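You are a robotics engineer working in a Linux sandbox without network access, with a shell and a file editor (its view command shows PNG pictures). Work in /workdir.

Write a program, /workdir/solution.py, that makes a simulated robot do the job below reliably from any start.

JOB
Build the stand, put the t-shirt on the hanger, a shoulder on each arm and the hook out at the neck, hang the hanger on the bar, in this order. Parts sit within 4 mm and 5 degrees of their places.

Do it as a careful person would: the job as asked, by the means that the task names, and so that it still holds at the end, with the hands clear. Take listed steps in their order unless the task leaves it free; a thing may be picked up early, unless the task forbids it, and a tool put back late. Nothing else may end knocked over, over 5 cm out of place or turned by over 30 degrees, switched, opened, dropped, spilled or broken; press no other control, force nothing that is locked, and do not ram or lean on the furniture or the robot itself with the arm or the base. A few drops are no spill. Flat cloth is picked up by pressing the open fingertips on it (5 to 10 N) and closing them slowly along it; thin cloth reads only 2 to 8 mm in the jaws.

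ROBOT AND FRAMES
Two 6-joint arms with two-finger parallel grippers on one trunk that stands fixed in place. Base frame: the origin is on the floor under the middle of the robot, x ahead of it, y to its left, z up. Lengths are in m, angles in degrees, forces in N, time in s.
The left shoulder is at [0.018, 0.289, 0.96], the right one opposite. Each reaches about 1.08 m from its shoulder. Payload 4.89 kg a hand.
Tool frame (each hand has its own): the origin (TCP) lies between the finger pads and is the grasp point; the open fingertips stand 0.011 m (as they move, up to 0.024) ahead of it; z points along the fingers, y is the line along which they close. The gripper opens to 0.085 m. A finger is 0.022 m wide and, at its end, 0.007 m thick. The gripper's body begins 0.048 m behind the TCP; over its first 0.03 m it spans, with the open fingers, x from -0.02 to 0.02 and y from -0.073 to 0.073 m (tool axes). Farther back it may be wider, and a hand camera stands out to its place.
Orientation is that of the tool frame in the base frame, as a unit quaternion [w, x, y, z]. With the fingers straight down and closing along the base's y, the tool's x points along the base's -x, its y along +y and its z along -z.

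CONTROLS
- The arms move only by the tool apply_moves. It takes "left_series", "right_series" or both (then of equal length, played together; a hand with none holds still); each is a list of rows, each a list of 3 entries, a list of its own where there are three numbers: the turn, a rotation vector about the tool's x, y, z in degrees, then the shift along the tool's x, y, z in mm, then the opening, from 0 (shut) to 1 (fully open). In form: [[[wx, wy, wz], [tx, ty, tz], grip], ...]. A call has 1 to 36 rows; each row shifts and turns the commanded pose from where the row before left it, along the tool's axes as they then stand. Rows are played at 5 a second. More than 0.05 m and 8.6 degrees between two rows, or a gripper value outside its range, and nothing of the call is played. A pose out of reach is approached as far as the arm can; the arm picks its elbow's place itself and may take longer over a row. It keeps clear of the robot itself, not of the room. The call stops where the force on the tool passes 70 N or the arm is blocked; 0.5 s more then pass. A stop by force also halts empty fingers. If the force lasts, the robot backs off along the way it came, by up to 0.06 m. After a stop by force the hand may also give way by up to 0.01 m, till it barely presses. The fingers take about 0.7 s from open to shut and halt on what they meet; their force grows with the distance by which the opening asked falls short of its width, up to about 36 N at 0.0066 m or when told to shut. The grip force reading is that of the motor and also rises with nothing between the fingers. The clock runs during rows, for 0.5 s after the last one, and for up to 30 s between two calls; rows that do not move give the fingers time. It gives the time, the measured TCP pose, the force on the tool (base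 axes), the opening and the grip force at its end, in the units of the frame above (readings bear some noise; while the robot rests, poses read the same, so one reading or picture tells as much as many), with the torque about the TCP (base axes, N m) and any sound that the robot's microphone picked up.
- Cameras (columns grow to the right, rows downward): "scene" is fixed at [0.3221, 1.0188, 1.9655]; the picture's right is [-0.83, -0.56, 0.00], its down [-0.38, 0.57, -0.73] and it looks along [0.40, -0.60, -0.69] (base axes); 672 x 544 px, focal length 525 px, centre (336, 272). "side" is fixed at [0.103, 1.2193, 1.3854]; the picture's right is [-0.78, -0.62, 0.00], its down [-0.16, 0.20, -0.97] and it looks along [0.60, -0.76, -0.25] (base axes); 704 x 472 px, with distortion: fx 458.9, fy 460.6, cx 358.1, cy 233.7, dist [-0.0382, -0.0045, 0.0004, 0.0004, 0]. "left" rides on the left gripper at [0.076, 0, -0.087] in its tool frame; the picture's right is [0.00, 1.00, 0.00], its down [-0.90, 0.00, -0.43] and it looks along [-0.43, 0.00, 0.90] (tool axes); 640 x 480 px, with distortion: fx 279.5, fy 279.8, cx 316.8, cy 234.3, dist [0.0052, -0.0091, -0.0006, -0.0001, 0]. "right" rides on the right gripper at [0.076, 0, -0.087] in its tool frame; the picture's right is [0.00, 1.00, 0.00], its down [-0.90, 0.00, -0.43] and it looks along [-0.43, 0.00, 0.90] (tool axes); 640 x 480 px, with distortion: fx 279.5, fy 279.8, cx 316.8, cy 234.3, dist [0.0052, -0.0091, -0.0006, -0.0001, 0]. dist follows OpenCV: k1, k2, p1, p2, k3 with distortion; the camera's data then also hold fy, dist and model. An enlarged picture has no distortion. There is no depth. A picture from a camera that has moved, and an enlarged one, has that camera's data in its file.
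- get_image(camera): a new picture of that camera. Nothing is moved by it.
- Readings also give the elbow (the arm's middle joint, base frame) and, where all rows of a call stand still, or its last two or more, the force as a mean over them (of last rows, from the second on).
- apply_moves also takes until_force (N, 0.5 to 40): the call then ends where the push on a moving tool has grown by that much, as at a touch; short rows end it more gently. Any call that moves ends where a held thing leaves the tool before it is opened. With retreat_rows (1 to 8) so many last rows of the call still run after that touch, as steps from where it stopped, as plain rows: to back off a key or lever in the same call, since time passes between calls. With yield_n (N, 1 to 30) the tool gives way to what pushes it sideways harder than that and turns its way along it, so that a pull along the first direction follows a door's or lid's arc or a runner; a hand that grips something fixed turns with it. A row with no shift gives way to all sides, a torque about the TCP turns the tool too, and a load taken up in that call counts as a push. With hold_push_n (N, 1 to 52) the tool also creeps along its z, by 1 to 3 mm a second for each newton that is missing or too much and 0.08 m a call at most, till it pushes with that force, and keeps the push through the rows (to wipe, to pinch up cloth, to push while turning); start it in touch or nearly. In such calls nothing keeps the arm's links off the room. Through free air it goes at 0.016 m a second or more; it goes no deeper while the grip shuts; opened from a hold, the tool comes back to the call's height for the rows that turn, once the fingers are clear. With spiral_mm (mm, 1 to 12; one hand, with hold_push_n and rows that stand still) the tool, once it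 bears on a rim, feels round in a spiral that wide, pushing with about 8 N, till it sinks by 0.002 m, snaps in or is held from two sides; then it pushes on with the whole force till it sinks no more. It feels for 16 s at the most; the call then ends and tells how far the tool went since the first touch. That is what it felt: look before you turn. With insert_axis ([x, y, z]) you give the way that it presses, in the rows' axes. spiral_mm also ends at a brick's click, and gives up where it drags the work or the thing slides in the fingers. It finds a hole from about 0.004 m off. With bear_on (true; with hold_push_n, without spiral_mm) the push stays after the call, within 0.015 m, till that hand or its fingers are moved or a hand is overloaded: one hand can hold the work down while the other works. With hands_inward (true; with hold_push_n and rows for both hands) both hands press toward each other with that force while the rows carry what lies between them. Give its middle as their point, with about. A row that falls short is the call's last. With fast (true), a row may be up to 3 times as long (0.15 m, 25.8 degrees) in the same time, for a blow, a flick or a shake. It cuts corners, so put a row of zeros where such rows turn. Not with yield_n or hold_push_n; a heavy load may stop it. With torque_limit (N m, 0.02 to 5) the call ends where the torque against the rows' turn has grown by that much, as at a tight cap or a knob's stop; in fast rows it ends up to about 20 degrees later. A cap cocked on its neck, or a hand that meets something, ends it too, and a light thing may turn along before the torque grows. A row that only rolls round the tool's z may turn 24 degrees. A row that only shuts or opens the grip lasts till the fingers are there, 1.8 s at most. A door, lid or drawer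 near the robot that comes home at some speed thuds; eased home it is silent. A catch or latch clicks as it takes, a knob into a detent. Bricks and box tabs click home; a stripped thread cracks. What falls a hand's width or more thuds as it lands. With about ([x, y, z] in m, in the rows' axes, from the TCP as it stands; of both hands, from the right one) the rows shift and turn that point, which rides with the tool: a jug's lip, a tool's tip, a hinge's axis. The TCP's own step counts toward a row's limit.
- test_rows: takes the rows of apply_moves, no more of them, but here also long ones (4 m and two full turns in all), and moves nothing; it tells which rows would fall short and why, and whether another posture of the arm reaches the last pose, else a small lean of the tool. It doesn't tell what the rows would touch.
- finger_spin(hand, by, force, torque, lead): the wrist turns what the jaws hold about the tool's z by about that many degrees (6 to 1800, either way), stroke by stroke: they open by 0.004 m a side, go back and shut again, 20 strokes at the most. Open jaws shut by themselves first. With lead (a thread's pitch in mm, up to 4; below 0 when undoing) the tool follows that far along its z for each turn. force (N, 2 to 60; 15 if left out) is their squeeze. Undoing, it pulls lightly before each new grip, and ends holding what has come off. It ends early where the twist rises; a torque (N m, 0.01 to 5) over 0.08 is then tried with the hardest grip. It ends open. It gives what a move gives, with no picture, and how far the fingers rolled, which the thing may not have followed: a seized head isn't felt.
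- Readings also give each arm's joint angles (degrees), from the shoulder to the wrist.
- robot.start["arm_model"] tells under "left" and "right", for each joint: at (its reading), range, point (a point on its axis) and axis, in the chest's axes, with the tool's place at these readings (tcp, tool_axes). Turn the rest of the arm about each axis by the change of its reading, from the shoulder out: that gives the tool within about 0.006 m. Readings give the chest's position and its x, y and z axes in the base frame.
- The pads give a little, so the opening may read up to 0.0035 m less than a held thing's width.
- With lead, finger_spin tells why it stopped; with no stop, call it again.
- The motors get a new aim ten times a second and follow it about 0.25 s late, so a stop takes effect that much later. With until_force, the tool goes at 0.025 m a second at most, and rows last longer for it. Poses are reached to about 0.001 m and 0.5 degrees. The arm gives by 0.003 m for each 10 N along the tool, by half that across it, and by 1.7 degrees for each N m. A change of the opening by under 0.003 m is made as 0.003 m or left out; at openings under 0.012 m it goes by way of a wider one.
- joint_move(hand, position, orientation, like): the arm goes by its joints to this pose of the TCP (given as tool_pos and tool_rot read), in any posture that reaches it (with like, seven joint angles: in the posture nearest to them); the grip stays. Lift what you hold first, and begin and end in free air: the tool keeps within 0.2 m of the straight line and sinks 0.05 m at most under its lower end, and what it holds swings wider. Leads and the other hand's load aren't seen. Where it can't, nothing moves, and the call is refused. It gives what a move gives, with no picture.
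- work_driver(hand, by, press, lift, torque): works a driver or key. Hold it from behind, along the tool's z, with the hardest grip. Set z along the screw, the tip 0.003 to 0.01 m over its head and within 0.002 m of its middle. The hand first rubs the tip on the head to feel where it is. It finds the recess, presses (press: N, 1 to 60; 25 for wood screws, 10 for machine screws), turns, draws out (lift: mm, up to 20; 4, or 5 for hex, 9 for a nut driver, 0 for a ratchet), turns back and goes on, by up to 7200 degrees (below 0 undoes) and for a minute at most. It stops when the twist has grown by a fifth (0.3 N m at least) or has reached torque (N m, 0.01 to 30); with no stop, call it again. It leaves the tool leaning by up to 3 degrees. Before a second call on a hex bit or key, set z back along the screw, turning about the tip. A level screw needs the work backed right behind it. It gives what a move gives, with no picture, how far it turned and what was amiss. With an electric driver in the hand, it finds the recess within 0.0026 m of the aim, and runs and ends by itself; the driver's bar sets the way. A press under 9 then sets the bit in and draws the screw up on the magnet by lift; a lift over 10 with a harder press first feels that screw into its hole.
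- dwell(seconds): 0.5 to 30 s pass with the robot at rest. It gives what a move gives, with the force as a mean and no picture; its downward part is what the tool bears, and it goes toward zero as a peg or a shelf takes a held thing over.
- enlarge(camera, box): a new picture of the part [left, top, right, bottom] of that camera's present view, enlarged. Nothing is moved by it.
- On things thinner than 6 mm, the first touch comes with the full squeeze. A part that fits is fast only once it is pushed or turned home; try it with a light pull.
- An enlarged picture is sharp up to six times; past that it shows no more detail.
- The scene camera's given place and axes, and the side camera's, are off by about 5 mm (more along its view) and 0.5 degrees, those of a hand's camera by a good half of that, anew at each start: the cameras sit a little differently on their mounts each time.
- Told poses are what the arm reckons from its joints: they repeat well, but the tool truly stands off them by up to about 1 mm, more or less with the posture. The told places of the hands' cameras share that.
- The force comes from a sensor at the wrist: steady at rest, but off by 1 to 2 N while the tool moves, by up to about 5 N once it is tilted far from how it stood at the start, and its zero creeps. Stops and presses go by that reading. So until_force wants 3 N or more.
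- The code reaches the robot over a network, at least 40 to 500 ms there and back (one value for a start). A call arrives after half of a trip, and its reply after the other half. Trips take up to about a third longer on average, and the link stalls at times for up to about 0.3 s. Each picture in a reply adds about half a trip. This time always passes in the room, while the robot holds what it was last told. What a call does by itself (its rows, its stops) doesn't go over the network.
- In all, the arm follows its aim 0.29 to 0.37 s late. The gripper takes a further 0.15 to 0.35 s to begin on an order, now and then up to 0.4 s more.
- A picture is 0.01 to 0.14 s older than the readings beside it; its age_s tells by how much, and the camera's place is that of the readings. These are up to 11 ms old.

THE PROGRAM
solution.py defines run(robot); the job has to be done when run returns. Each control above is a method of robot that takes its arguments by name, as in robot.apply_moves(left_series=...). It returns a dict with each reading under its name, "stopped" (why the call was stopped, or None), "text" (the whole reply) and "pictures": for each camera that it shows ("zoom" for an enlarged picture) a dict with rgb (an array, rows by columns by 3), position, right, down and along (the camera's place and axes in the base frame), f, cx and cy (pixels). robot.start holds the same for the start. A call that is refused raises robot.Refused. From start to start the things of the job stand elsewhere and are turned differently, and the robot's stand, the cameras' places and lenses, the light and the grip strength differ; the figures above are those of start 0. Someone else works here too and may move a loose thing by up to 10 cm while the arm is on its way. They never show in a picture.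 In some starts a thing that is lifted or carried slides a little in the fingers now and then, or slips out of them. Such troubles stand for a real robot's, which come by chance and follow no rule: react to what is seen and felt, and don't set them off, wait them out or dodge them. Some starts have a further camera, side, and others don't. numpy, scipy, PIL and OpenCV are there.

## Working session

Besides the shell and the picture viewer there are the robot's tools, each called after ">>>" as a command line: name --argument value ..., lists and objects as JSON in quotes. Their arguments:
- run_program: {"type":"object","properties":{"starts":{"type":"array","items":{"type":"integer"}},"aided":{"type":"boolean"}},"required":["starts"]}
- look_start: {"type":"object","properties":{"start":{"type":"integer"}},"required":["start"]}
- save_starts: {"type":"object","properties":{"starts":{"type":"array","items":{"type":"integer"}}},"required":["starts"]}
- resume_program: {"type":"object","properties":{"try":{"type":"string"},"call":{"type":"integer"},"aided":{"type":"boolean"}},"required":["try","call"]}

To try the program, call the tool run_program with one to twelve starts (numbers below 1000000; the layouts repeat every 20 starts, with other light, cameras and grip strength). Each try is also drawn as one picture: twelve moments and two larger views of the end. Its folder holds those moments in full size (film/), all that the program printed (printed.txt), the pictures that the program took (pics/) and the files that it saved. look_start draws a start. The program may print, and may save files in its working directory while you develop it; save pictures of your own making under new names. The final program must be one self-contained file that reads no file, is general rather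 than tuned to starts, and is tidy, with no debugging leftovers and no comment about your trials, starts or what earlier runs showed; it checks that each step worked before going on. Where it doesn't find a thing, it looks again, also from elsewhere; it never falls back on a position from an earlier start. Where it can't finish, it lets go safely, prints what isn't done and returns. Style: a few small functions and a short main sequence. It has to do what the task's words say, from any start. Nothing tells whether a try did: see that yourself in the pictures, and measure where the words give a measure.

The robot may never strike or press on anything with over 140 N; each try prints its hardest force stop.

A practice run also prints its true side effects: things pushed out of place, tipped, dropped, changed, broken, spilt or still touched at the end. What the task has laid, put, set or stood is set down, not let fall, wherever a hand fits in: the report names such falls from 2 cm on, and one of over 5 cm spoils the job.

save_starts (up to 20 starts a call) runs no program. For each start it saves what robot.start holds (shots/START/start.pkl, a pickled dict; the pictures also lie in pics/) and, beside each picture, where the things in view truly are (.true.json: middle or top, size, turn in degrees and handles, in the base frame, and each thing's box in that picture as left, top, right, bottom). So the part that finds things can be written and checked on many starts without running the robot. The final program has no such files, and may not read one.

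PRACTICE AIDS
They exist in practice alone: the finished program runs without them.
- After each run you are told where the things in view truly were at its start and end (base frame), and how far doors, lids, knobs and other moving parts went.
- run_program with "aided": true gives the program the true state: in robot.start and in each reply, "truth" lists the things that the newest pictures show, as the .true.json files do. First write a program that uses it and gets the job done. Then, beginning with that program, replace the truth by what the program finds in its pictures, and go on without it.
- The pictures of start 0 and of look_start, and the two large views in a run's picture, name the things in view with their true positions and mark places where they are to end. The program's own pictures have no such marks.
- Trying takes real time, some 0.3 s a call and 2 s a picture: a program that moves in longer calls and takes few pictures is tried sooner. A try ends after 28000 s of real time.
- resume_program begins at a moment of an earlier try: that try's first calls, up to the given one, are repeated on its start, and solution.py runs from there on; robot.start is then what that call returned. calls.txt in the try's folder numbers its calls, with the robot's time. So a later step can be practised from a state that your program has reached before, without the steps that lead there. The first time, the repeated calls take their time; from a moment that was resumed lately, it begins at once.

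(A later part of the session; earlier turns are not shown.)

```bash
cd /workdir && cat src/f_see.py src/g_find.py
```

```text
# ---------------------------------------------------------------- reading pictures

WOOD = np.array([1.0, 0.637, 0.44], np.float32)
JOINER_TOP = [rod(0.075, 0.076, 0.0125)]  # seen from above, a joiner's wall mirrors the table


def balanced(pic):
    """The picture with the light's colour and strength taken out, judged by the table's wood."""
    rgb = cv2.GaussianBlur(pic['rgb'].astype(np.float32), (0, 0), 0.7)
    some = rgb[::4, ::4].reshape(-1, 3)
    some = some[(some[:, 0] > 1.35 * some[:, 1]) & (some[:, 1] > 1.25 * some[:, 2]) & (some[:, 0] > 40)]
    return rgb * WOOD / (np.median(some, 0) if len(some) > 200 else 130 * WOOD)


def colours(rgb):
    r, g, b = np.moveaxis(rgb, -1, 0)
    grey, purple = (g > 0.86 * r) & (b > 0.86 * g), (g < 0.86 * r) & (b > 0.96 * g)
    cloth = purple & (g < 0.68 * r) & (r < 0.95)
    black = (r < 0.42) & ~cloth | (r < 0.6) & grey
    return {'table': (b < 0.96 * g) & (g < 0.86 * r) & ~black, 'black': black, 'grey': grey & (g > 0.4),
            'white': grey & (g > 0.72), 'pink': purple & ~cloth & (r > 0.7), 'cloth': cloth, 'purple': purple,
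            'rack': (g > 0.76 * r) & (g < 0.86 * r) & (b < 0.77 * g) & (r > 0.8)}


def sample(image, pixels):
    flat = pixels.reshape(-1, 2).astype(np.float32)
    flat = np.resize(flat, (-(-len(flat) // 1000), 1000, 2))
    values = cv2.remap(image, flat[..., 0], flat[..., 1], cv2.INTER_LINEAR)
    return values.reshape((-1,) + image.shape[2:])[:pixels.size // 2].reshape(pixels.shape[:-1] + image.shape[2:])


class TopView:
    """Pictures redrawn as a map of a level plane: for each colour, the share of them that show it."""

    def __init__(self, pics, centre, half, pixel):
        self.pixel, self.eye = pixel, pics[0]['position']
        self.corner = np.array(centre) - [half[0], half[1], 0]
        grid = self.point(np.stack(np.meshgrid(np.arange(2 * half[1] / pixel), np.arange(2 * half[0] / pixel)), -1))
        self.seen, sums = 0, {}
        for pic in pics:
            pixels = project(pic, grid)
            clear = sample(pic['clear'], pixels) > 0.99
            self.seen = self.seen + clear
            for name, mask in colours(sample(balanced(pic), pixels)).items():
                sums[name] = sums.get(name, 0) + (mask & clear)
        self.share = {name: (s / np.maximum(self.seen, 1)).astype(np.float32) for name, s in sums.items()}

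    def point(self, pixels):
        return self.corner + self.pixel * (np.asarray(pixels)[..., 1:] * X + np.asarray(pixels)[..., :1] * Y)

    def pixels(self, points):
        """Where the first picture's camera sees points on the map."""
        rays_ = points - self.eye
        hits = self.eye + rays_ * (self.corner[2] - self.eye[2]) / rays_[..., 2:]
        return (hits - self.corner)[..., 1::-1] / self.pixel

    def figure(self, colour, strokes, yaws):
        """For each place, the best match of a flat figure of strokes (from, to, width) and its yaw."""
        reach = int(max(np.linalg.norm(end) for s in strokes for end in s[:2]) / self.pixel + 0.04 / self.pixel)
        best, best_yaw = np.zeros((2,) + self.seen.shape)
        for yaw in yaws:
            inner, gap, outer = np.zeros((3, 2 * reach + 1, 2 * reach + 1), np.float32)
            for a, b, width in strokes:
                ends = np.round((np.array([a, b]) @ turn(Z, yaw)[1::-1, :2].T / self.pixel + reach) * 16).astype(int).tolist()
                for canvas, more in ((inner, 0), (gap, 0.012), (outer, 0.028)):
                    cv2.line(canvas, *ends, 1, max(1, round((width + more) / self.pixel)), shift=4)
            kernel = inner / inner.sum() - (outer - gap) / (outer - gap).sum()
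            score = cv2.filter2D(self.share[colour], -1, kernel, borderType=cv2.BORDER_CONSTANT)
            best_yaw[score > best] = yaw
            best = np.maximum(best, score)
        return best, best_yaw

    def peak(self, scores, yaws):
        _, top, _, at = cv2.minMaxLoc(scores)
        return top, frame(self.point(at), turn(Z, yaws[at[::-1]]))

    def strip(self, colour, T, length, width):
        """A colour's share on a millimetre grid along the x axis of T."""
        grid = np.stack(np.meshgrid(np.arange(-width / 2, width / 2 + 5e-4, 0.001), np.arange(-length / 2, length / 2 + 5e-4, 0.001), 0), -1)
        return sample(self.share[colour], (placed(T, grid[:, :, 0, [1, 0, 2]]) - self.corner)[..., 1::-1] / self.pixel)


def rod_along(view, T, scale):
    """(misfit in mm, kind, pose of its middle) of the tube or bar that best matches what lies along the x axis of T."""
    grey, black, table = (view.strip(colour, T, 0.6, 0.028) for colour in ('grey', 'black', 'table'))
    eye = black.sum(1) > 16
    steel = (ndimage.uniform_filter1d(grey.sum(1), 7) > 5) & ~eye
    along, matches = np.arange(-300, 301), []
    for kind, half, beyond in (('tube', 167, ~steel & (table.sum(1) > 14)), ('bar', 187, eye)):
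        body, ends = abs(along) * scale < half, abs(abs(along) * scale - half - 13) < 12
        misfit = np.convolve(~steel * 1, body, 'same') + np.convolve(~beyond * 1, ends, 'same')
        least = misfit[200:401].min()
        matches.append((least, kind, np.flatnonzero(misfit[200:401] <= least + 3).mean() - 100))
    misfit, kind, middle = min(matches)
    weights = steel & (abs(along - middle) < 160) & (grey.sum(1) < 23)
    slope, side = np.polyfit(along - middle, grey @ np.arange(-14, 15) / (grey.sum(1) + 1e-3), 1, w=weights + 1e-3)
    return misfit, kind, T @ frame([middle / 1000, side / 1000, 0], turn(Z, np.degrees(slope)))


def rods(view):
    """The tubes and the bar that a map at the rack's height shows."""
    scores, yaws = view.figure('grey', [((-0.16, 0), (0.16, 0), 0.008)], range(-90, 90, 2))
    places = view.point(np.stack(np.meshgrid(*map(np.arange, scores.shape[::-1])), -1))
    found = []
    while (peak := view.peak(scores, yaws))[0] > 0.72:
        T = peak[1]
        local = np.abs((places - T[:3, 3]) @ T[:3, :3])
        scores[(local[..., 0] < 0.3) & (local[..., 1] < 0.025)] = 0
        on_rack = view.strip('rack', T, 0.3, 0.05).mean() >= 0.01
        scale = 1 if on_rack else (view.eye[2] - TABLE - 0.008) / (view.eye[2] - T[2, 3])
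        misfit, kind, T = rod_along(view, T, scale)
        T[:3, 3] = view.eye + scale * (T[:3, 3] - view.eye)
        if misfit < 40:
            found.append(Part(kind, T @ (frame(-0.1675 * X, turn(Y, 90)) if kind == 'tube' else frame(-0.008 * Z)), 1 - misfit / 100))
    return found


def matched(view, blob, corner, solids, T):
    """Shifts a part until its outline has the blob's centre; returns their overlap and the pose."""
    rings = [np.vstack([end + r * spokes(b - a, 14) for end in (a, b)]) for a, b, r in solids]
    middle = (solids[0][0] + solids[0][1]) / 2
    centre = np.array(ndimage.center_of_mass(blob))[::-1]
    T = shifted(T, (view.point(centre + corner) - view.point(view.pixels(placed(T, middle)))) * [1, 1, 0])
    for _ in range(3):
        drawn = np.zeros(blob.shape, np.uint8)
        for ring in rings:
            cv2.fillConvexPoly(drawn, cv2.convexHull(np.round((view.pixels(placed(T, ring)) - corner) * 16).astype(np.int32)), 1, shift=4)
        m = cv2.moments(drawn)
        if not m['m00']:
            return 0.0, T
        off = (centre - [m['m10'] / m['m00'], m['m01'] / m['m00']]) * view.pixel
        T = shifted(T, np.r_[off[::-1], 0] * (view.eye[2] - placed(T, middle)[2]) / (view.eye[2] - view.corner[2]))
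    return (blob & (drawn > 0)).sum() / (blob | (drawn > 0)).sum(), T


def distinct(parts):
    kept = []
    for part in sorted(parts, key=lambda p: -p.score):
        if all(np.linalg.norm(part.middle - other.middle) > 0.03 for other in kept):
            kept.append(part)
    return kept


def small_parts(view):
    """The small parts that a one-picture map shows."""
    found = []
    for colour, kinds in KINDS.items():
        grain = np.ones((max(2, round(0.002 / view.pixel)) | 1,) * 2, np.uint8)
        mask = cv2.morphologyEx(view.share[colour], cv2.MORPH_CLOSE, grain) > 0
        labels, _ = ndimage.label(mask)
        for k, box in enumerate(ndimage.find_objects(labels), 1):
            box = tuple(slice(max(s.start - int(0.015 / view.pixel), 0), s.stop + int(0.015 / view.pixel)) for s in box)
            blob = ndimage.binary_fill_holes(labels[box] == k)
            rim = ndimage.binary_dilation(blob, iterations=int(0.005 / view.pixel)) & ~blob
            if not 3e-4 < blob.sum() * view.pixel ** 2 < 4e-3 or view.seen[box][rim].mean() < 0.95 or view.share['table'][box][rim].mean() < 0.4:
                continue
            if colour == 'purple' and view.share['pink'][box][blob].mean() < 0.3:
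                continue

            def attempt(kind, rest, yaw):
                T = frame(view.point([box[1].start, box[0].start]) * [1, 1, 0] + TABLE * Z, turn(Z, yaw)) @ rest
                shapes = [SOLIDS[kind]] + ([JOINER_TOP] if kind == 'joiner' and rest[2, 2] > 0.9 else [])
                return *max((matched(view, blob, [box[1].start, box[0].start], shape, T) for shape in shapes), key=lambda m: m[0]), kind, rest, yaw

            tries = [attempt(kind, rest, yaw) for kind in kinds for rest in RESTS[kind]
                     for yaw in range(0, 360, 20 if kind == 'hook' or rest[2, 2] < 0.9 else 360)]
            tries = sorted(tries, key=lambda t: -t[0])[:4]
            for step in (7, 3, 1):
                tries = [max([t] + [attempt(*t[2:4], t[4] + s) for s in (-step, step)], key=lambda t: t[0]) for t in tries]
            overlap, T, kind = max(tries, key=lambda t: t[0] + 0.03 * (t[3] is RESTS[t[2]][0]))[:3]
            if overlap > 0.62:
                found.append(Part(kind, T, overlap))
    return distinct(found)


def outline(eye, T, rims):
    """Points on the edges that cylinders' sides and second ends show to a camera, and the edges' directions there."""
    points, directions = [], []
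    for a, b, r in rims:
        a, b = placed(T, [a, b])
        axis, length = unit(b - a), np.linalg.norm(b - a)
        out = spokes(axis, 36)
        shown = ((out @ (eye - b) > 0) & (length > 0.001) | (axis @ (eye - b) > 0)) & (r > 0.003)
        line = np.linspace(a, b, min(int(length / 0.002), 10))
        side = r * unit(np.cross(axis, eye - a))
        points += [b + r * out[shown], line + side, line - side]
        directions += [np.cross(axis, out[shown]), np.tile(axis, (2 * len(line), 1))]
    return np.vstack(points), np.vstack(directions)


def edge_scores(pic, pixels, along, blur):
    """For rows of outline points, the share that lie on an edge of their own direction."""
    image = cv2.GaussianBlur(np.sqrt(pic['rgb'].astype(np.float32) + 4), (0, 0), blur)
    du, dv = (sample(cv2.Sobel(image, -1, *d) * blur / 8, pixels) for d in ((1, 0), (0, 1)))
    across, askew = (np.linalg.norm(du * a[:, None] + dv * b[:, None], axis=-1) for a, b in ((along[:, 1], -along[:, 0]), along.T))
    edge = np.maximum(across - 1.5 * askew, 0)
    return (edge / (edge + 0.08)).mean(-1)


def lattice(counts, steps):
    return np.stack(np.meshgrid(*(np.arange(-n, n + 1) * s for n, s in zip(counts, steps)), indexing='ij'), -1)


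def edge_fit(pic, T, solids, shifts, turns=(), trust=0.01):
    """Moves a model within +-shifts and +-turns (rotation vectors) till it lies on the picture's edges.

    Returns the share of its outline that found an edge, and the pose."""
    ranges = np.array([np.r_[s, 0, 0, 0] for s in shifts] + [np.r_[0, 0, 0, np.radians(t)] for t in turns])
    points, directions = outline(pic['position'], T, solids)
    along = project(pic, points + 0.001 * directions) - project(pic, points)
    along /= np.linalg.norm(along, axis=1, keepdims=True)

    def seen(tries):
        motions = tries.reshape(-1, len(ranges)) @ ranges
        return project(pic, (points - T[:3, 3]) @ Rotation.from_rotvec(-motions[:, 3:]).as_matrix() + T[:3, 3] + motions[:, None, :3])

    def rate(tries):
        away = (tries[..., :len(shifts)] ** 2).sum(-1)
        return edge_scores(pic, seen(tries), along, max(0.6 * step, 1.5)).reshape(away.shape) - trust * away / (away + 0.1)

    moves = seen(np.eye(len(ranges)) / 10) - project(pic, points)
    spans = 10 * np.abs(moves[..., 0] * along[:, 1] - moves[..., 1] * along[:, 0]).max(1)
    spans = np.clip(spans, 0.1, 600)
    step = next(s for s in np.arange(3, 999, 0.5) if np.prod(2 * (spans // s) + 1) < 9000)
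    tries = lattice(spans // step, step / spans)
    scores = rate(tries)
    peaks = scores == ndimage.maximum_filter(scores, 3)
    best = tries[peaks][np.argsort(-scores[peaks])[:8]]
    while step > 0.4:
        step *= 0.7
        tries = best[:, None] + lattice([1] * len(spans), np.minimum(step / spans, 0.5)).reshape(-1, len(spans))
        scores = rate(tries)
        best = tries[np.arange(len(best)), scores.argmax(1)]
    motion = best[scores.max(1).argmax()] @ ranges
    return scores.max(), frame(T[:3, 3] + motion[:3], Rotation.from_rotvec(motion[3:]).as_matrix() @ T[:3, :3])


# ---------------------------------------------------------------- finding things

SOCKET_TOP, RACK_HEIGHT, HANGER_HEIGHT = 0.782, 0.746, 0.7425
LONG = ('tube', 'bar')
BASE_FIGURE = [((-0.2, 0), (0.2, 0), 0.036), ((-0.2, -0.11), (-0.2, 0.11), 0.036), ((0.2, -0.11), (0.2, 0.11), 0.036)]
PAD_EDGE = np.array([(-10.5, 42.6, -25), (-10.5, 42.6, 9.5), (10.5, 42.6, 9.5), (10.5, 50, 9.5), (10.5, 50, -28), (10.5, 42.6, -28)]) / 1000
OPEN_PADS = [rod(a, b, 0) for line in (PAD_EDGE, PAD_EDGE * [1, -1, 1]) for a, b in zip(line, line[1:])]


def look_at(rig, hand, target, size, views):
    """Goes to the first of the views (arguments of `sighting`) that is reached and unobstructed; takes a picture."""
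    room = Room(rig, hand, gap=None if rig.held[hand] else SPAN)
    blockers = np.vstack([room.arm, room.things])

    def rate(T):
        if slack(q := joints_for(hand, T)) < 0:
            return 0
        eye = placed(T, LENS)
        sight = chain(eye, target + 0.06 * unit(eye - target), 0.003)
        return min(room.ease(T), room.clearances(q)[1:3].min() / 0.05, distances(sight, blockers).min() / 0.01)

    T = choose((sighting(target, *view) for view in views), rate, f'the {hand} camera has no view of {target.round(2)}')
    travel(rig, hand, T, None if rig.held[hand] else 1)
    return zoom_on(rig, hand, target, size)


def varied(rig, *yaws):
    """Headings that differ a little each time, so that a second look is not the same as the first."""
    return np.array(yaws) + rig.random.uniform(-5, 5)


def from_above(hand, target, distance):
    return [(distance, outward(hand, target) + yaw, lean, 0, off)
            for lean, off in ((0, 5), (12, 5), (25, 10), (38, 10), (50, 15)) for yaw in (0, 30, -30, 60, -60)]


def overview(rig, shift):
    pics = []
    park(rig, 'right')
    for hand in HANDS:
        for y in (0.12, 0.42) * (not rig.held[hand]):
            travel(rig, hand, tool(np.array([0.66, SIDE[hand] * y, 1.1]) + shift), 1)
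            pics.append(rig.picture(hand))
        park(rig, hand)
    return pics


def is_eye(part, others):
    """Whether what looks like a joiner is one of the bar's dark eyes."""
    eyes = [placed(other.pose, x * X) for other in others if other.kind == 'bar' for x in (-0.2, 0.2)]
    return part.kind == 'joiner' and any(np.linalg.norm((part.middle - eye)[:2]) < 0.06 for eye in eyes)


def raise_post(rig, hand, top):
    foot = rig.sockets[hand]
    rig.fixed[hand] = chain([*foot[:2], TABLE], [*foot[:2], top], 0.016 + 0.02 * (top - SOCKET_TOP))


def note_base(rig, view):
    score, T = view.peak(*view.figure('white', BASE_FIGURE, range(20, 162, 2)))
    if score < 0.45:
        raise Failed('the base is not in sight')
    rig.fixed['base'] = carried(T, np.vstack([chain([*a, -0.012], [*b, -0.012], 0.017) for a, b, _ in BASE_FIGURE]))
    for hand in HANDS:
        socket = placed(T, [0.2 * SIDE[hand], 0, SOCKET_TOP - T[2, 3]])
        if hand not in rig.sockets or np.linalg.norm(socket - rig.sockets[hand]) > 0.015:
            rig.sockets[hand] = socket
        raise_post(rig, hand, rig.fixed[hand][-1, 2] if hand in rig.fixed else SOCKET_TOP)


def hangers(view):
    strokes = [((a[0], -a[2] - 0.03), (b[0], -b[2] - 0.03), 0.004) for a, b, _ in SOLIDS['hanger']]
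    score, T = view.peak(*view.figure('pink', strokes, range(0, 360, 3)))
    return [Part('hanger', T @ frame(-0.03 * Y, turn(X, 90)), score)] if score > 0.12 else []


def survey(rig, attempt=0):
    """Looks over the table, from elsewhere at each attempt, and notes what lies where."""
    pics = overview(rig, ([0, 0, 0], [-0.08, -0.1, 0.03], [0.02, 0.1, -0.03])[attempt % 3])
    view = TopView(pics, [0.8, 0, 0.732], (0.45, 0.9), 0.003)
    note_base(rig, view)
    heap = view.point(9 * np.argwhere(ndimage.uniform_filter(view.share['purple'], 21)[::9, ::9] > 0.9)[:, ::-1])
    rig.fixed['shirt'] = np.column_stack([heap, np.full(len(heap), 0.04)])
    rig.sleeve = np.median(heap, 0) + [-0.08, 0.07, 0] if len(heap) else None
    small = [part for pic in pics for part in small_parts(TopView([pic], [*pic['position'][:2], 0.735] + 0.1 * X, (0.3, 0.36), 0.0012))]
    long = [part for pic in pics for part in rods(TopView([pic], [*pic['position'][:2], RACK_HEIGHT] + 0.2 * X, (0.45, 0.45), 0.003))]
    rig.loose = distinct(long + [part for part in small if not is_eye(part, long)])
    rig.loose += hangers(TopView(pics, [0.9, 0, HANGER_HEIGHT], (0.4, 0.9), 0.003))
    behind = max([rig.sockets['right'][0] + 0.13] + [part.balls()[:, 0].max() for part in long])
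    rig.fixed['sheet'] = np.vstack([chain([behind + x, -0.8, z], [behind + x, 0, z], 0.06, 17) for x, z in ((0.085, 0.77), (0.13, 0.86), (0.18, 0.95))])


def parts_round(rig, pic, spot, reach):
    found = []
    for part in small_parts(TopView([pic], [*spot[:2], 0.735], (reach, reach), reach / 200)):
        if part.kind == 'joiner' and part.pose[2, 2] > 0.9:
            score, pose = edge_fit(pic, part.pose, [rod(0.06, 0.076, 0.0125)], [0.012 * X, 0.012 * Y])
            part = Part('joiner', pose, score - 0.06)
        if part.score > 0.66 and not is_eye(part, rig.loose):
            found.append(part)
    return found


def inspect(rig, hand, part):
    """Looks at a loose part from close by and notes what lies there now; returns the parts of its kind."""
    spot = part.middle
    if part.kind in LONG:
        yaw = wrap(yaw_of(part.pose[:3, 2 if part.kind == 'tube' else 0]), 180)
        views = [(0.36, yaw, lean, roll, 12) for lean in (0, 10, 20, 30) for roll in (90, -90)]
        found = rods(TopView([look_at(rig, hand, spot, 0.9, views)], [*spot[:2], RACK_HEIGHT], (0.33, 0.33), 0.002))
    else:
        across = sorted((wrap(yaw_of(part.pose[:3, 0]) + side - outward(hand, spot)) for side in (90, -90)), key=abs)
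        views = [(0.22, outward(hand, spot) + yaw, 35, yaw, 5) for yaw in across if part.kind == 'hook']
        found = parts_round(rig, look_at(rig, hand, spot, 0.24, views + from_above(hand, spot, 0.22)), spot, 0.1)
        if all(p.kind != part.kind for p in found):
            found = parts_round(rig, rig.picture(hand), spot, 0.18)
    rig.loose = found + [p for p in rig.loose if p is not part and
                         all(np.linalg.norm(p.middle - q.middle) > (0.09 if p.kind in LONG and q.kind in LONG else 0.04) for q in found)]
    return [p for p in found if p.kind == part.kind]


def calibrate(rig, hand):
    """Finds how the hand's camera sits on its mount, from where it sees the open fingertips."""
    rig.jaws(hand, 1, 1)
    T = rig.pose(hand)
    _, seen = edge_fit(zoom_on(rig, hand, T[:3, 3], 0.16), T, OPEN_PADS, 0.011 * T[:3, :3].T, trust=0)
    rig.mounts[hand] += (T - seen)[:3, 3] @ T[:3, :3]


def crossing(pics, points):
    """The point nearest to the lines of sight from each picture's camera through its point."""
    across = [np.eye(3) - np.outer(d, d) for d in (unit(p - pic['position']) for pic, p in zip(pics, points))]
    return np.linalg.solve(sum(across), sum(a @ p for a, p in zip(across, points)))


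def locate(pics, T, solids, play, name):
    """Fits a round thing, within +-play of T, in one or two pictures; returns the pose on which they agree."""
    sights = [unit(T[:3, 3] - pic['position']) for pic in pics]
    first = edge_fit(pics[0], T, solids, np.diag(play), [5 * sights[0]], 0.12)[1]
    if len(pics) == 1:
        score, found = edge_fit(pics[0], first, solids, [*0.002 * spokes(sights[0], 4)[:2], 0.006 * sights[0]], [2 * sights[0]])
    else:
        ray = first[:3, 3] - pics[0]['position']
        ray /= np.linalg.norm(ray / play)
        T = frame(first[:3, 3] + ray * (ray / play @ ((T - first)[:3, 3] / play)), T[:3, :3])
        second = edge_fit(pics[1], T, solids, [1.2 * ray, 0.003 * unit(np.cross(*sights))], [5 * sights[1]], 0.12)[1]
        T = frame(crossing(pics, [first[:3, 3], second[:3, 3]]), T[:3, :3])
        scores, fine = zip(*(edge_fit(pic, T, solids, 0.004 * spokes(sight, 4)[:2], [5 * sight]) for pic, sight in zip(pics, sights)))
        sideways = np.array([unit(np.cross(sight, T[:3, 2])) for sight in sights])
        lean = np.linalg.solve(sideways.T @ sideways + 0.6 * np.eye(3), sum(s * (s @ P[:3, 2]) for s, P in zip(sideways, fine)))
        score = min(scores)
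        found = frame(crossing(pics, [P[:3, 3] for P in fine]), Rotation.from_rotvec(np.cross(T[:3, 2], lean)).as_matrix() @ T[:3, :3])
    if score < 0.42:
        raise Failed(f'the {name} is not seen where it should be')
    return found
```

```bash
cd /workdir && cat src/a_core.py src/c_cam.py src/d_plan.py src/e_parts.py
```

```text
from contextlib import contextmanager, suppress
from itertools import chain as iter_chain, product

import numpy as np
import cv2
from scipy import ndimage
from scipy.spatial.distance import cdist
from scipy.spatial.transform import Rotation

HANDS = ('left', 'right')
OTHER = {'left': 'right', 'right': 'left'}
SIDE = {'left': 1, 'right': -1}
X, Y, Z = np.eye(3)
SPAN = 0.085


class Failed(Exception):
    """A step did not work."""


def unit(v):
    return np.asarray(v, float) / np.linalg.norm(v)


def turn(axis, degrees):
    return Rotation.from_rotvec(unit(axis) * np.radians(degrees)).as_matrix()


def frame(p, R=np.eye(3)):
    T = np.eye(4)
    T[:3, :3], T[:3, 3] = R, p
    return T


def aim(p, along, camera_side):
    """Tool pose at p with the fingers along `along` and the camera toward `camera_side`."""
    z = unit(along)
    y = unit(np.cross(z, camera_side))
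    return frame(p, np.column_stack([np.cross(y, z), y, z]))


def tool(p, yaw=0.0, lean=0.0, roll=0.0):
    """Tool pose: fingers down, leaned by `lean` toward the heading `yaw`, rolled about themselves."""
    return frame(p, turn(Z, yaw) @ turn(Y, 180 - lean) @ turn(Z, roll))


def shifted(T, d):
    return frame(T[:3, 3] + d, T[:3, :3])


def heading(degrees):
    return np.array([np.cos(np.radians(degrees)), np.sin(np.radians(degrees)), 0.0])


def yaw_of(v):
    return float(np.degrees(np.arctan2(v[1], v[0])))


def wrap(degrees, period=360):
    return (degrees + period / 2) % period - period / 2


def angle_between(A, B):
    return float(np.degrees(Rotation.from_matrix(A[:3, :3].T @ B[:3, :3]).magnitude()))


def blend(A, B, s):
    w = Rotation.from_matrix(A[:3, :3].T @ B[:3, :3]).as_rotvec()
    return frame(A[:3, 3] + s * (B[:3, 3] - A[:3, 3]), A[:3, :3] @ Rotation.from_rotvec(w * s).as_matrix())


def steps_between(A, B, step, swing):
    return max(1, int(np.ceil(max(np.linalg.norm(B[:3, 3] - A[:3, 3]) / step, angle_between(A, B) / swing))))


def choose(options, rate, trouble):
    """The first option that rates well, else the best one that is possible at all."""
    best, top = None, 0
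    for option in options:
        score = rate(option)
        if score >= 0.7:
            return option
        if score > top:
            best, top = option, score
    if not top:
        raise Failed(trouble)
    return best


def retry(rig, step, times):
    for attempt in range(times - 1):
        try:
            return step(rig, attempt)
        except Failed as trouble:
            print(f'{trouble}; trying again')
    return step(rig, times - 1)


def rows_of(start, poses, grip):
    rows = []
    for k, T in enumerate(poses):
        D = np.linalg.inv(start) @ T
        rows.append([np.degrees(Rotation.from_matrix(D[:3, :3]).as_rotvec()).tolist(), (D[:3, 3] * 1000).tolist(),
                     float(grip[k] if np.ndim(grip) else grip)])
        start = T
    return rows


class Rig:
    """The robot, its last readings and what it knows of the things round it."""

    def __init__(self, robot):
        self.robot = robot
        self.now = dict(robot.start)
        self.fixed = {}
        self.loose = []
        self.held = dict.fromkeys(HANDS)
        self.sockets = {}
        self.sleeve = None
        self.random = np.random.default_rng(0)
        self.mounts = {h: np.zeros(3) for h in HANDS}
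        self.grip = dict.fromkeys(HANDS, 1.0)

    def call(self, name, **args):
        try:
            reply = getattr(self.robot, name)(**args)
        except self.robot.Refused as refusal:
            raise Failed(f'the robot refused {name}: {refusal}') from None
        self.now.update(reply)
        return reply

    def pose(self, hand):
        w, x, y, z = self.now[hand + '_tool_rot']
        return frame(self.now[hand + '_tool_pos'], Rotation.from_quat([x, y, z, w]).as_matrix())

    def gap(self, hand):
        return self.now[hand + '_finger_gap']

    def force(self, hand):
        return np.array(self.now[hand + '_force'])

    def torque(self, hand):
        return np.array(self.now[hand + '_torque'])

    def joints(self, hand):
        return np.delete(np.array(self.now[hand + '_joint angles']), 2)

    def play(self, paths, grips=None, **options):
        """Plays equally long lists of poses; returns why it was stopped, or None."""
        self.grip.update(grips or {})
        rows = {h: rows_of(self.pose(h), path, self.grip[h]) for h, path in paths.items()}
        for h in paths:
            self.grip[h] = rows[h][-1][2]
        count = len(next(iter(rows.values())))
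        for k in range(0, count, 36):
            reply = self.call('apply_moves', **{h + '_series': r[k:k + 36] for h, r in rows.items()}, **options)
            if reply['stopped']:
                return reply['stopped']
        return None

    def move(self, step=0.04, swing=8.0, rest=0, grips=None, options=None, **goals):
        """Straight moves through one pose or a list of poses for each hand named."""
        goals = {h: (g if isinstance(g, list) else [g]) for h, g in goals.items()}
        at = {h: self.pose(h) for h in goals}
        paths = {h: [] for h in goals}
        for k in range(len(next(iter(goals.values())))):
            n = max(steps_between(at[h], goals[h][k], step, swing) for h in goals)
            for h in goals:
                paths[h] += [blend(at[h], goals[h][k], (i + 1) / n) for i in range(n)]
                at[h] = goals[h][k]
        for h in goals:
            paths[h] += [at[h]] * rest
        return self.play(paths, grips, **(options or {}))

    def go(self, hand, goal, **args):
        return self.move(**{hand: goal}, **args)

    def jaws(self, hand, opening, rows=3):
        self.play({hand: [self.pose(hand)] * rows}, {hand: opening})
        return self.gap(hand)

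    def picture(self, camera, box=None):
        """A picture, with the camera's place corrected and a mask of what the robot doesn't hide."""
        if box is None:
            pic = self.call('get_image', camera=camera)['pictures'][camera]
        else:
            pic = self.call('enlarge', camera=camera, box=[int(v) for v in box])['pictures']['zoom']
        pic = {key: np.array(value) if isinstance(value, list) else value for key, value in pic.items()}
        balls = [arm_balls(h, self.joints(h), self.gap(h), NOTHING) for h in HANDS if h != camera]
        if camera in HANDS:
            pic['position'] = pic['position'] + self.pose(camera)[:3, :3] @ self.mounts[camera]
            balls.append(carried(self.pose(camera), np.vstack([HAND_BALLS[[2, 5, 6, 7]], finger_balls(self.gap(camera))])))
        return dict(pic, clear=clear_of(pic, np.vstack(balls)))


# ---------------------------------------------------------------- cameras

LENS = np.array([0.076, 0.0, -0.087])


def axes_of(pic):
    return np.array([pic['right'], pic['down'], pic['along']], float)


def lens_of(pic):
    K = np.array([[pic['f'], 0, pic['cx']], [0, pic.get('fy', pic['f']), pic['cy']], [0, 0, 1.0]])
    return K, np.array(pic.get('dist', np.zeros(5)), float)


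def project(pic, points):
    """Pixel coordinates (pixel centres at whole numbers) of points in the base frame."""
    c = (np.asarray(points, float) - pic['position']) @ axes_of(pic).T
    K, (k1, k2, p1, p2, k3) = lens_of(pic)
    depth = np.maximum(c[..., 2], 1e-4)
    x, y = c[..., 0] / depth, c[..., 1] / depth
    r2 = np.minimum(x * x + y * y, 3.0)
    gain = 1 + r2 * (k1 + r2 * (k2 + r2 * k3))
    u = x * gain + 2 * p1 * x * y + p2 * (r2 + 2 * x * x)
    v = y * gain + p1 * (r2 + 2 * y * y) + 2 * p2 * x * y
    return np.stack([K[0, 0] * u + K[0, 2], K[1, 1] * v + K[1, 2]], -1) - 0.5


def rays(pic, pixels):
    pixels = np.asarray(pixels, float)
    flat = cv2.undistortPoints(pixels.reshape(-1, 1, 2) + 0.5, *lens_of(pic)).reshape(-1, 2)
    d = np.column_stack([flat, np.ones(len(flat))]) @ axes_of(pic)
    return (d / np.linalg.norm(d, axis=1, keepdims=True)).reshape(pixels.shape[:-1] + (3,))


def on_level(pic, pixels, z):
    d = rays(pic, pixels)
    return pic['position'] + d * ((z - pic['position'][2]) / d[..., 2:])


def camera_at(rig, hand, T):
    R = T[:3, :3]
    return dict(rig.robot.start['pictures'][hand], position=T[:3, 3] + R @ LENS, right=R @ Y,
                down=R @ [-0.903, 0, -0.43], along=R @ [-0.43, 0, 0.903])


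def in_view(pic, point):
    """Whether a hand camera shows a point, and not behind the gripper's body."""
    u, v = project(pic, point)
    return bool(25 < u < 615 and 25 < v < 350)


def zoom_on(rig, camera, point, size):
    """Enlarged picture of a field `size` metres wide round a point."""
    pic = camera_at(rig, camera, rig.pose(camera)) if camera in HANDS else rig.robot.start['pictures'][camera]
    full = np.array(pic['rgb'].shape[1::-1])
    half = full / 2 * np.clip(size * pic['f'] / np.linalg.norm(point - pic['position']) / full[0], 1 / 6, 1)
    middle = np.clip(project(pic, point), half, full - half)
    return rig.picture(camera, np.round(np.r_[middle - half, middle + half]))


def sighting(target, distance, yaw, lean, roll=0, off=5):
    """Tool pose whose camera sees a target along a heading and lean, `off` degrees aside of the fingers' line."""
    R = tool(target, yaw, lean, roll)[:3, :3]
    return frame(target - distance * R[:, 2] - R @ turn(Y, off) @ LENS, R @ turn(Y, off))


def clear_of(pic, balls):
    """1 where none of the balls covers the picture."""
    mask = np.ones(pic['rgb'].shape[:2], np.float32)
    for ball in balls:
        towards = ball[:3] - pic['position']
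        if towards @ pic['along'] > ball[3]:
            rim = project(pic, ball[:3] + (ball[3] + 0.003) * spokes(towards, 12))
            cv2.fillConvexPoly(mask, np.clip(rim, -9999, 9999).astype(np.int32), 0)
    return mask


# ---------------------------------------------------------------- keeping clear

TABLE = 0.72
ARM_BALLS = ((0, 1, 7, 0.06), (1, 2, 2, 0.065), (2, 3, 8, 0.045), (3, 4, 3, 0.078), (4, 5, 3, 0.055))
HAND_BALLS = np.array([[0, 0, -0.19, 0.045], [0, 0, -0.145, 0.045], [0, 0, -0.105, 0.04], [0.081, 0, -0.098, 0.033],
                       [0.05, 0, -0.125, 0.03], [0, 0, -0.068, 0.022], [0, 0.036, -0.07, 0.024], [0, -0.036, -0.07, 0.024],
                       [0, 0.058, -0.068, 0.016], [0, -0.058, -0.068, 0.016], [-0.034, 0, -0.098, 0.027]])
TRUNK = np.array([[0, y, z, 0.17] for y in (-0.2, 0, 0.2) for z in (0.75, 0.9)])
NOTHING = np.zeros((0, 4))


def chain(a, b, radius, count=None):
    """Balls (x, y, z, radius) along a line."""
    count = count or int(np.linalg.norm(np.subtract(b, a)) / 0.015) + 2
    return np.column_stack([np.linspace(a, b, count), np.full(count, radius)])


def carried(T, balls):
    return np.column_stack([balls[:, :3] @ T[:3, :3].T + T[:3, 3], balls[:, 3]])


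def finger_balls(gap):
    return np.array([[0, s * (gap / 2 + y), z, r] for s in (1, -1)
                     for y, z, r in ((0.003, 0.008, 0.011), (0.005, -0.012, 0.012), (0.015, -0.038, 0.016))])


def arm_balls(hand, q, gap, load):
    T, p = links(hand, q)
    own = carried(T, np.vstack([HAND_BALLS, finger_balls(gap), load]))
    return np.vstack([chain(p[a], p[b], r, n) for a, b, n, r in ARM_BALLS] + [own])


def distances(balls, others):
    """For each ball, the free distance to the nearest of the others."""
    if not len(others):
        return np.ones(len(balls))
    return (cdist(balls[:, :3], others[:, :3]) - others[:, 3]).min(1) - balls[:, 3]


def load_of(rig, hand):
    return rig.held[hand].balls() if rig.held[hand] else NOTHING


def outward(hand, point):
    """The heading from a shoulder to a point."""
    return yaw_of(point - SHOULDER * [1, SIDE[hand], 1])


class Room:
    """What one arm has to keep clear of: the table, the things on it and the other arm."""

    def __init__(self, rig, hand, gap=None, load=None, beside=None, without=()):
        other = OTHER[hand]
        self.hand = hand
        self.gap = rig.gap(hand) if gap is None else gap
        self.load = load_of(rig, hand) if load is None else load
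        self.things = np.vstack([NOTHING] + [balls for name, balls in rig.fixed.items() if name not in without]
                                + [part.balls() for part in rig.loose if part not in without])
        self.arm = arm_balls(other, rig.joints(other), rig.gap(other), load_of(rig, other)) if beside is None else beside

    def clearances(self, q):
        balls = arm_balls(self.hand, q, self.gap, self.load)
        return np.array([balls[:, 2] - balls[:, 3] - TABLE, distances(balls, self.things), distances(balls, self.arm),
                         np.r_[np.ones(12), distances(balls[12:], TRUNK)]])

    def ease(self, *poses):
        """1 where all poses are reached with room to spare, below 0 where one is not reached or collides."""
        worst = 1.0
        for T in poses:
            q = joints_for(self.hand, T)
            worst = min(worst, slack(q) / 15)
            if worst < 0:
                break
            worst = min(worst, (self.clearances(q).min(1) / [0.003, 0.005, 0.008, 0.03]).min())
        return worst


def route(room, start, goal):
    """Joint angles along a free way between two postures."""
    need = np.minimum(np.array([[0.11], [0.035], [0.05], [0.04]]), np.minimum(room.clearances(start), room.clearances(goal)))
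    need -= np.clip(need / 4, 0.002, 0.01)
    least = min(slack(start), slack(goal), 1) - 1

    def between(a, b):
        return np.linspace(a, b, int(np.abs(b - a).max() / 1.5) + 2)[1:]

    def free(a, b):
        way = between(a, b)
        return all(slack(q) > least and (room.clearances(q) > need).all() for q in np.vstack([way[::-6], way]))

    random = np.random.default_rng(0)
    low, high = LIMITS[:, 0] + 5, LIMITS[:, 1] - 5
    low[2], low[4], high[4] = 15, 25, 155
    trees = [[start]], [[goal]]
    for attempt in range(1500):
        mine, theirs = trees[attempt % 2], trees[1 - attempt % 2]
        branch = mine[random.integers(len(mine)) if attempt > 200 else 0]
        if attempt:
            via = branch[-1] + random.uniform(0, 0.7) * (theirs[0][0] - branch[-1])
            via = np.clip(via + random.normal(size=6) * min(4 + attempt / 6, 25), low, high)
            if not free(branch[-1], via):
                continue
            branch = branch + [via]
            mine.append(branch)
        for meeting in sorted(theirs, key=lambda b: np.abs(b[-1] - branch[-1]).sum())[:2]:
            if free(branch[-1], meeting[-1]):
                corners = (branch + meeting[::-1])[::-1 if attempt % 2 else 1]
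                return np.vstack([between(a, b) for a, b in zip(corners, corners[1:])])
    raise Failed(f'the {room.hand} arm has no free way')


def travel(rig, hand, goal, opening=None, rest=0):
    """Brings a hand to a pose by a way that keeps clear of everything known."""
    end = joints_for(hand, goal)
    room = Room(rig, hand, gap=None if opening is None else max(rig.gap(hand), opening * SPAN))
    if slack(end) < -8 or room.clearances(end)[:3].min() < -0.03:
        raise Failed(f'the {hand} hand cannot reach {goal[:3, 3].round(2)}')
    poses = [links(hand, q)[0] for q in route(room, joints_for(hand, rig.pose(hand)), end)]
    path = [rig.pose(hand)]
    for T, following in zip(poses, poses[1:]):
        if steps_between(path[-1], following, 0.049, 8.5) > 1:
            path.append(T)
    stop = rig.go(hand, path[1:] + [goal], step=0.049, swing=8.5, rest=rest, grips=None if opening is None else {hand: opening})
    if stop or np.linalg.norm(rig.pose(hand)[:3, 3] - goal[:3, 3]) > 0.01:
        raise Failed(f'the {hand} hand did not get there: {stop}')


def park(rig, hand):
    home = tool([0.5, 0.5 * SIDE[hand], 1.12], 0, 20)
    if hand == 'left' and rig.held[hand] and rig.held[hand].kind == 'bar':
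        home = tool([0.62, 0.45, 1.3], -5, 90, 90)
    if np.linalg.norm(rig.pose(hand)[:3, 3] - home[:3, 3]) > 0.02:
        travel(rig, hand, home)


# ---------------------------------------------------------------- the parts

def rod(a, b, radius):
    """A cylinder; plain numbers stand for heights on the part's own axis."""
    return (a * Z if np.isscalar(a) else np.array(a, float)), (b * Z if np.isscalar(b) else np.array(b, float)), radius


def lying(radius, tilt=90):
    return frame([0, 0, radius], turn(Y, tilt))


# The hanger's wire as (x, z) from the middle of its stem; the hook opens toward x.
HANGER_ARM = [(0, -0.011), (0.048, -0.037), (0.17, -0.087), (0.18, -0.094), (0.183, -0.104), (0.179, -0.115), (0.168, -0.1215)]
HANGER_HOOK = [(0, -0.011), (0, 0.01), (-0.022, 0.042), (-0.0235, 0.054), (-0.018, 0.067), (-0.007, 0.074), (0.005, 0.074),
               (0.016, 0.068), (0.022, 0.056), (0.022, 0.046)]
HANGER_LINES = [[(x, -0.1215) for x in (-0.168, -0.056, 0.056, 0.168)], HANGER_ARM, [(-x, z) for x, z in HANGER_ARM], HANGER_HOOK]

# A part's own frame has its origin in the face that goes on first and z up, as it sits in the stand.
SOLIDS = {
    'tube': [rod(0, 0.335, 0.008)],
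    'joiner': [rod(0, 0.076, 0.0125)],
    'hook': [rod(0, 0.014, 0.0135), rod([0.013, 0, 0.004], [0.047, 0, 0.004], 0.0038),
             rod([0.047, 0, 0.004], [0.06, 0, 0.02], 0.0038)],
    'head': [rod(0, 0.043, 0.0125), rod(0.043, 0.072, 0.004)],
    'bar': [rod([-0.186, 0, 0.008], [0.186, 0, 0.008], 0.008), rod([-0.2, 0, 0], [-0.2, 0, 0.016], 0.0135),
            rod([0.2, 0, 0], [0.2, 0, 0.016], 0.0135)],
    'knob': [rod(0, 0.015, 0.0104), rod(0.015, 0.024, 0.0119), rod(0.024, 0.028, 0.0095), rod(0.028, 0.0312, 0.0052)],
    'hanger': [rod([a[0], 0, a[1]], [b[0], 0, b[1]], 0.0025) for line in HANGER_LINES for a, b in zip(line, line[1:])],
}
# The edges by which a held part's first end is seen.
ENDS = {
    'tube': [rod(0.045, 0, 0.008)],
    'joiner': [rod(0.035, 0, 0.0125)],
    'hook': [rod(0.014, 0, 0.0135), rod(0, 0.014, 0.0135)],
    'head': [rod(0.042, 0, 0.0125), rod(0.0001, 0, 0.0085)],
    'bar': [rod(0.016, 0, 0.0135), rod(0, 0.016, 0.0135)],
    'knob': [rod(0.008, 0, 0.0104), rod(0.0001, 0, 0.004)],
}
RESTS = {
    'tube': [lying(0.008)],
    'bar': [np.eye(4), frame(0.027 * Z, turn(X, 45)), frame(0.027 * Z, turn(X, -45))],
    'joiner': [np.eye(4), lying(0.0125)],
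    'hook': [frame([0, 0, 0], turn(Y, 2)), frame([0, 0, 0.0135], turn(X, 90)), frame([0, 0, 0.0135], turn(X, -90)),
             frame([0, 0, 0.018], turn(Y, -8) @ turn(X, 180))],
    'head': [np.eye(4), lying(0.0125)],
    'knob': [lying(0.0104, 85), np.eye(4)],
}
KINDS = {'black': ['joiner'], 'white': ['head'], 'pink': ['hook', 'knob'], 'purple': ['hook', 'knob']}


def placed(T, points):
    return np.asarray(points) @ T[:3, :3].T + T[:3, 3]


def spokes(axis, count):
    u = unit(np.cross(axis, X if abs(unit(axis)[0]) < 0.9 else Y))
    angles = np.linspace(0, 2 * np.pi, count, endpoint=False)[:, None]
    return np.cos(angles) * u + np.sin(angles) * np.cross(unit(axis), u)


def middle_of(kind, T):
    a, b, _ = SOLIDS[kind][0]
    return placed(T, (a + b) / 2)


class Part:
    """A part with its pose: in the base frame where it lies, in the tool frame while it is held."""

    def __init__(self, kind, pose, score=1.0):
        self.kind, self.pose, self.score = kind, pose, score
        self.middle = middle_of(kind, pose)

    def balls(self):
        return carried(self.pose, np.vstack([chain(a, b, r) for a, b, r in SOLIDS[self.kind]]))
```

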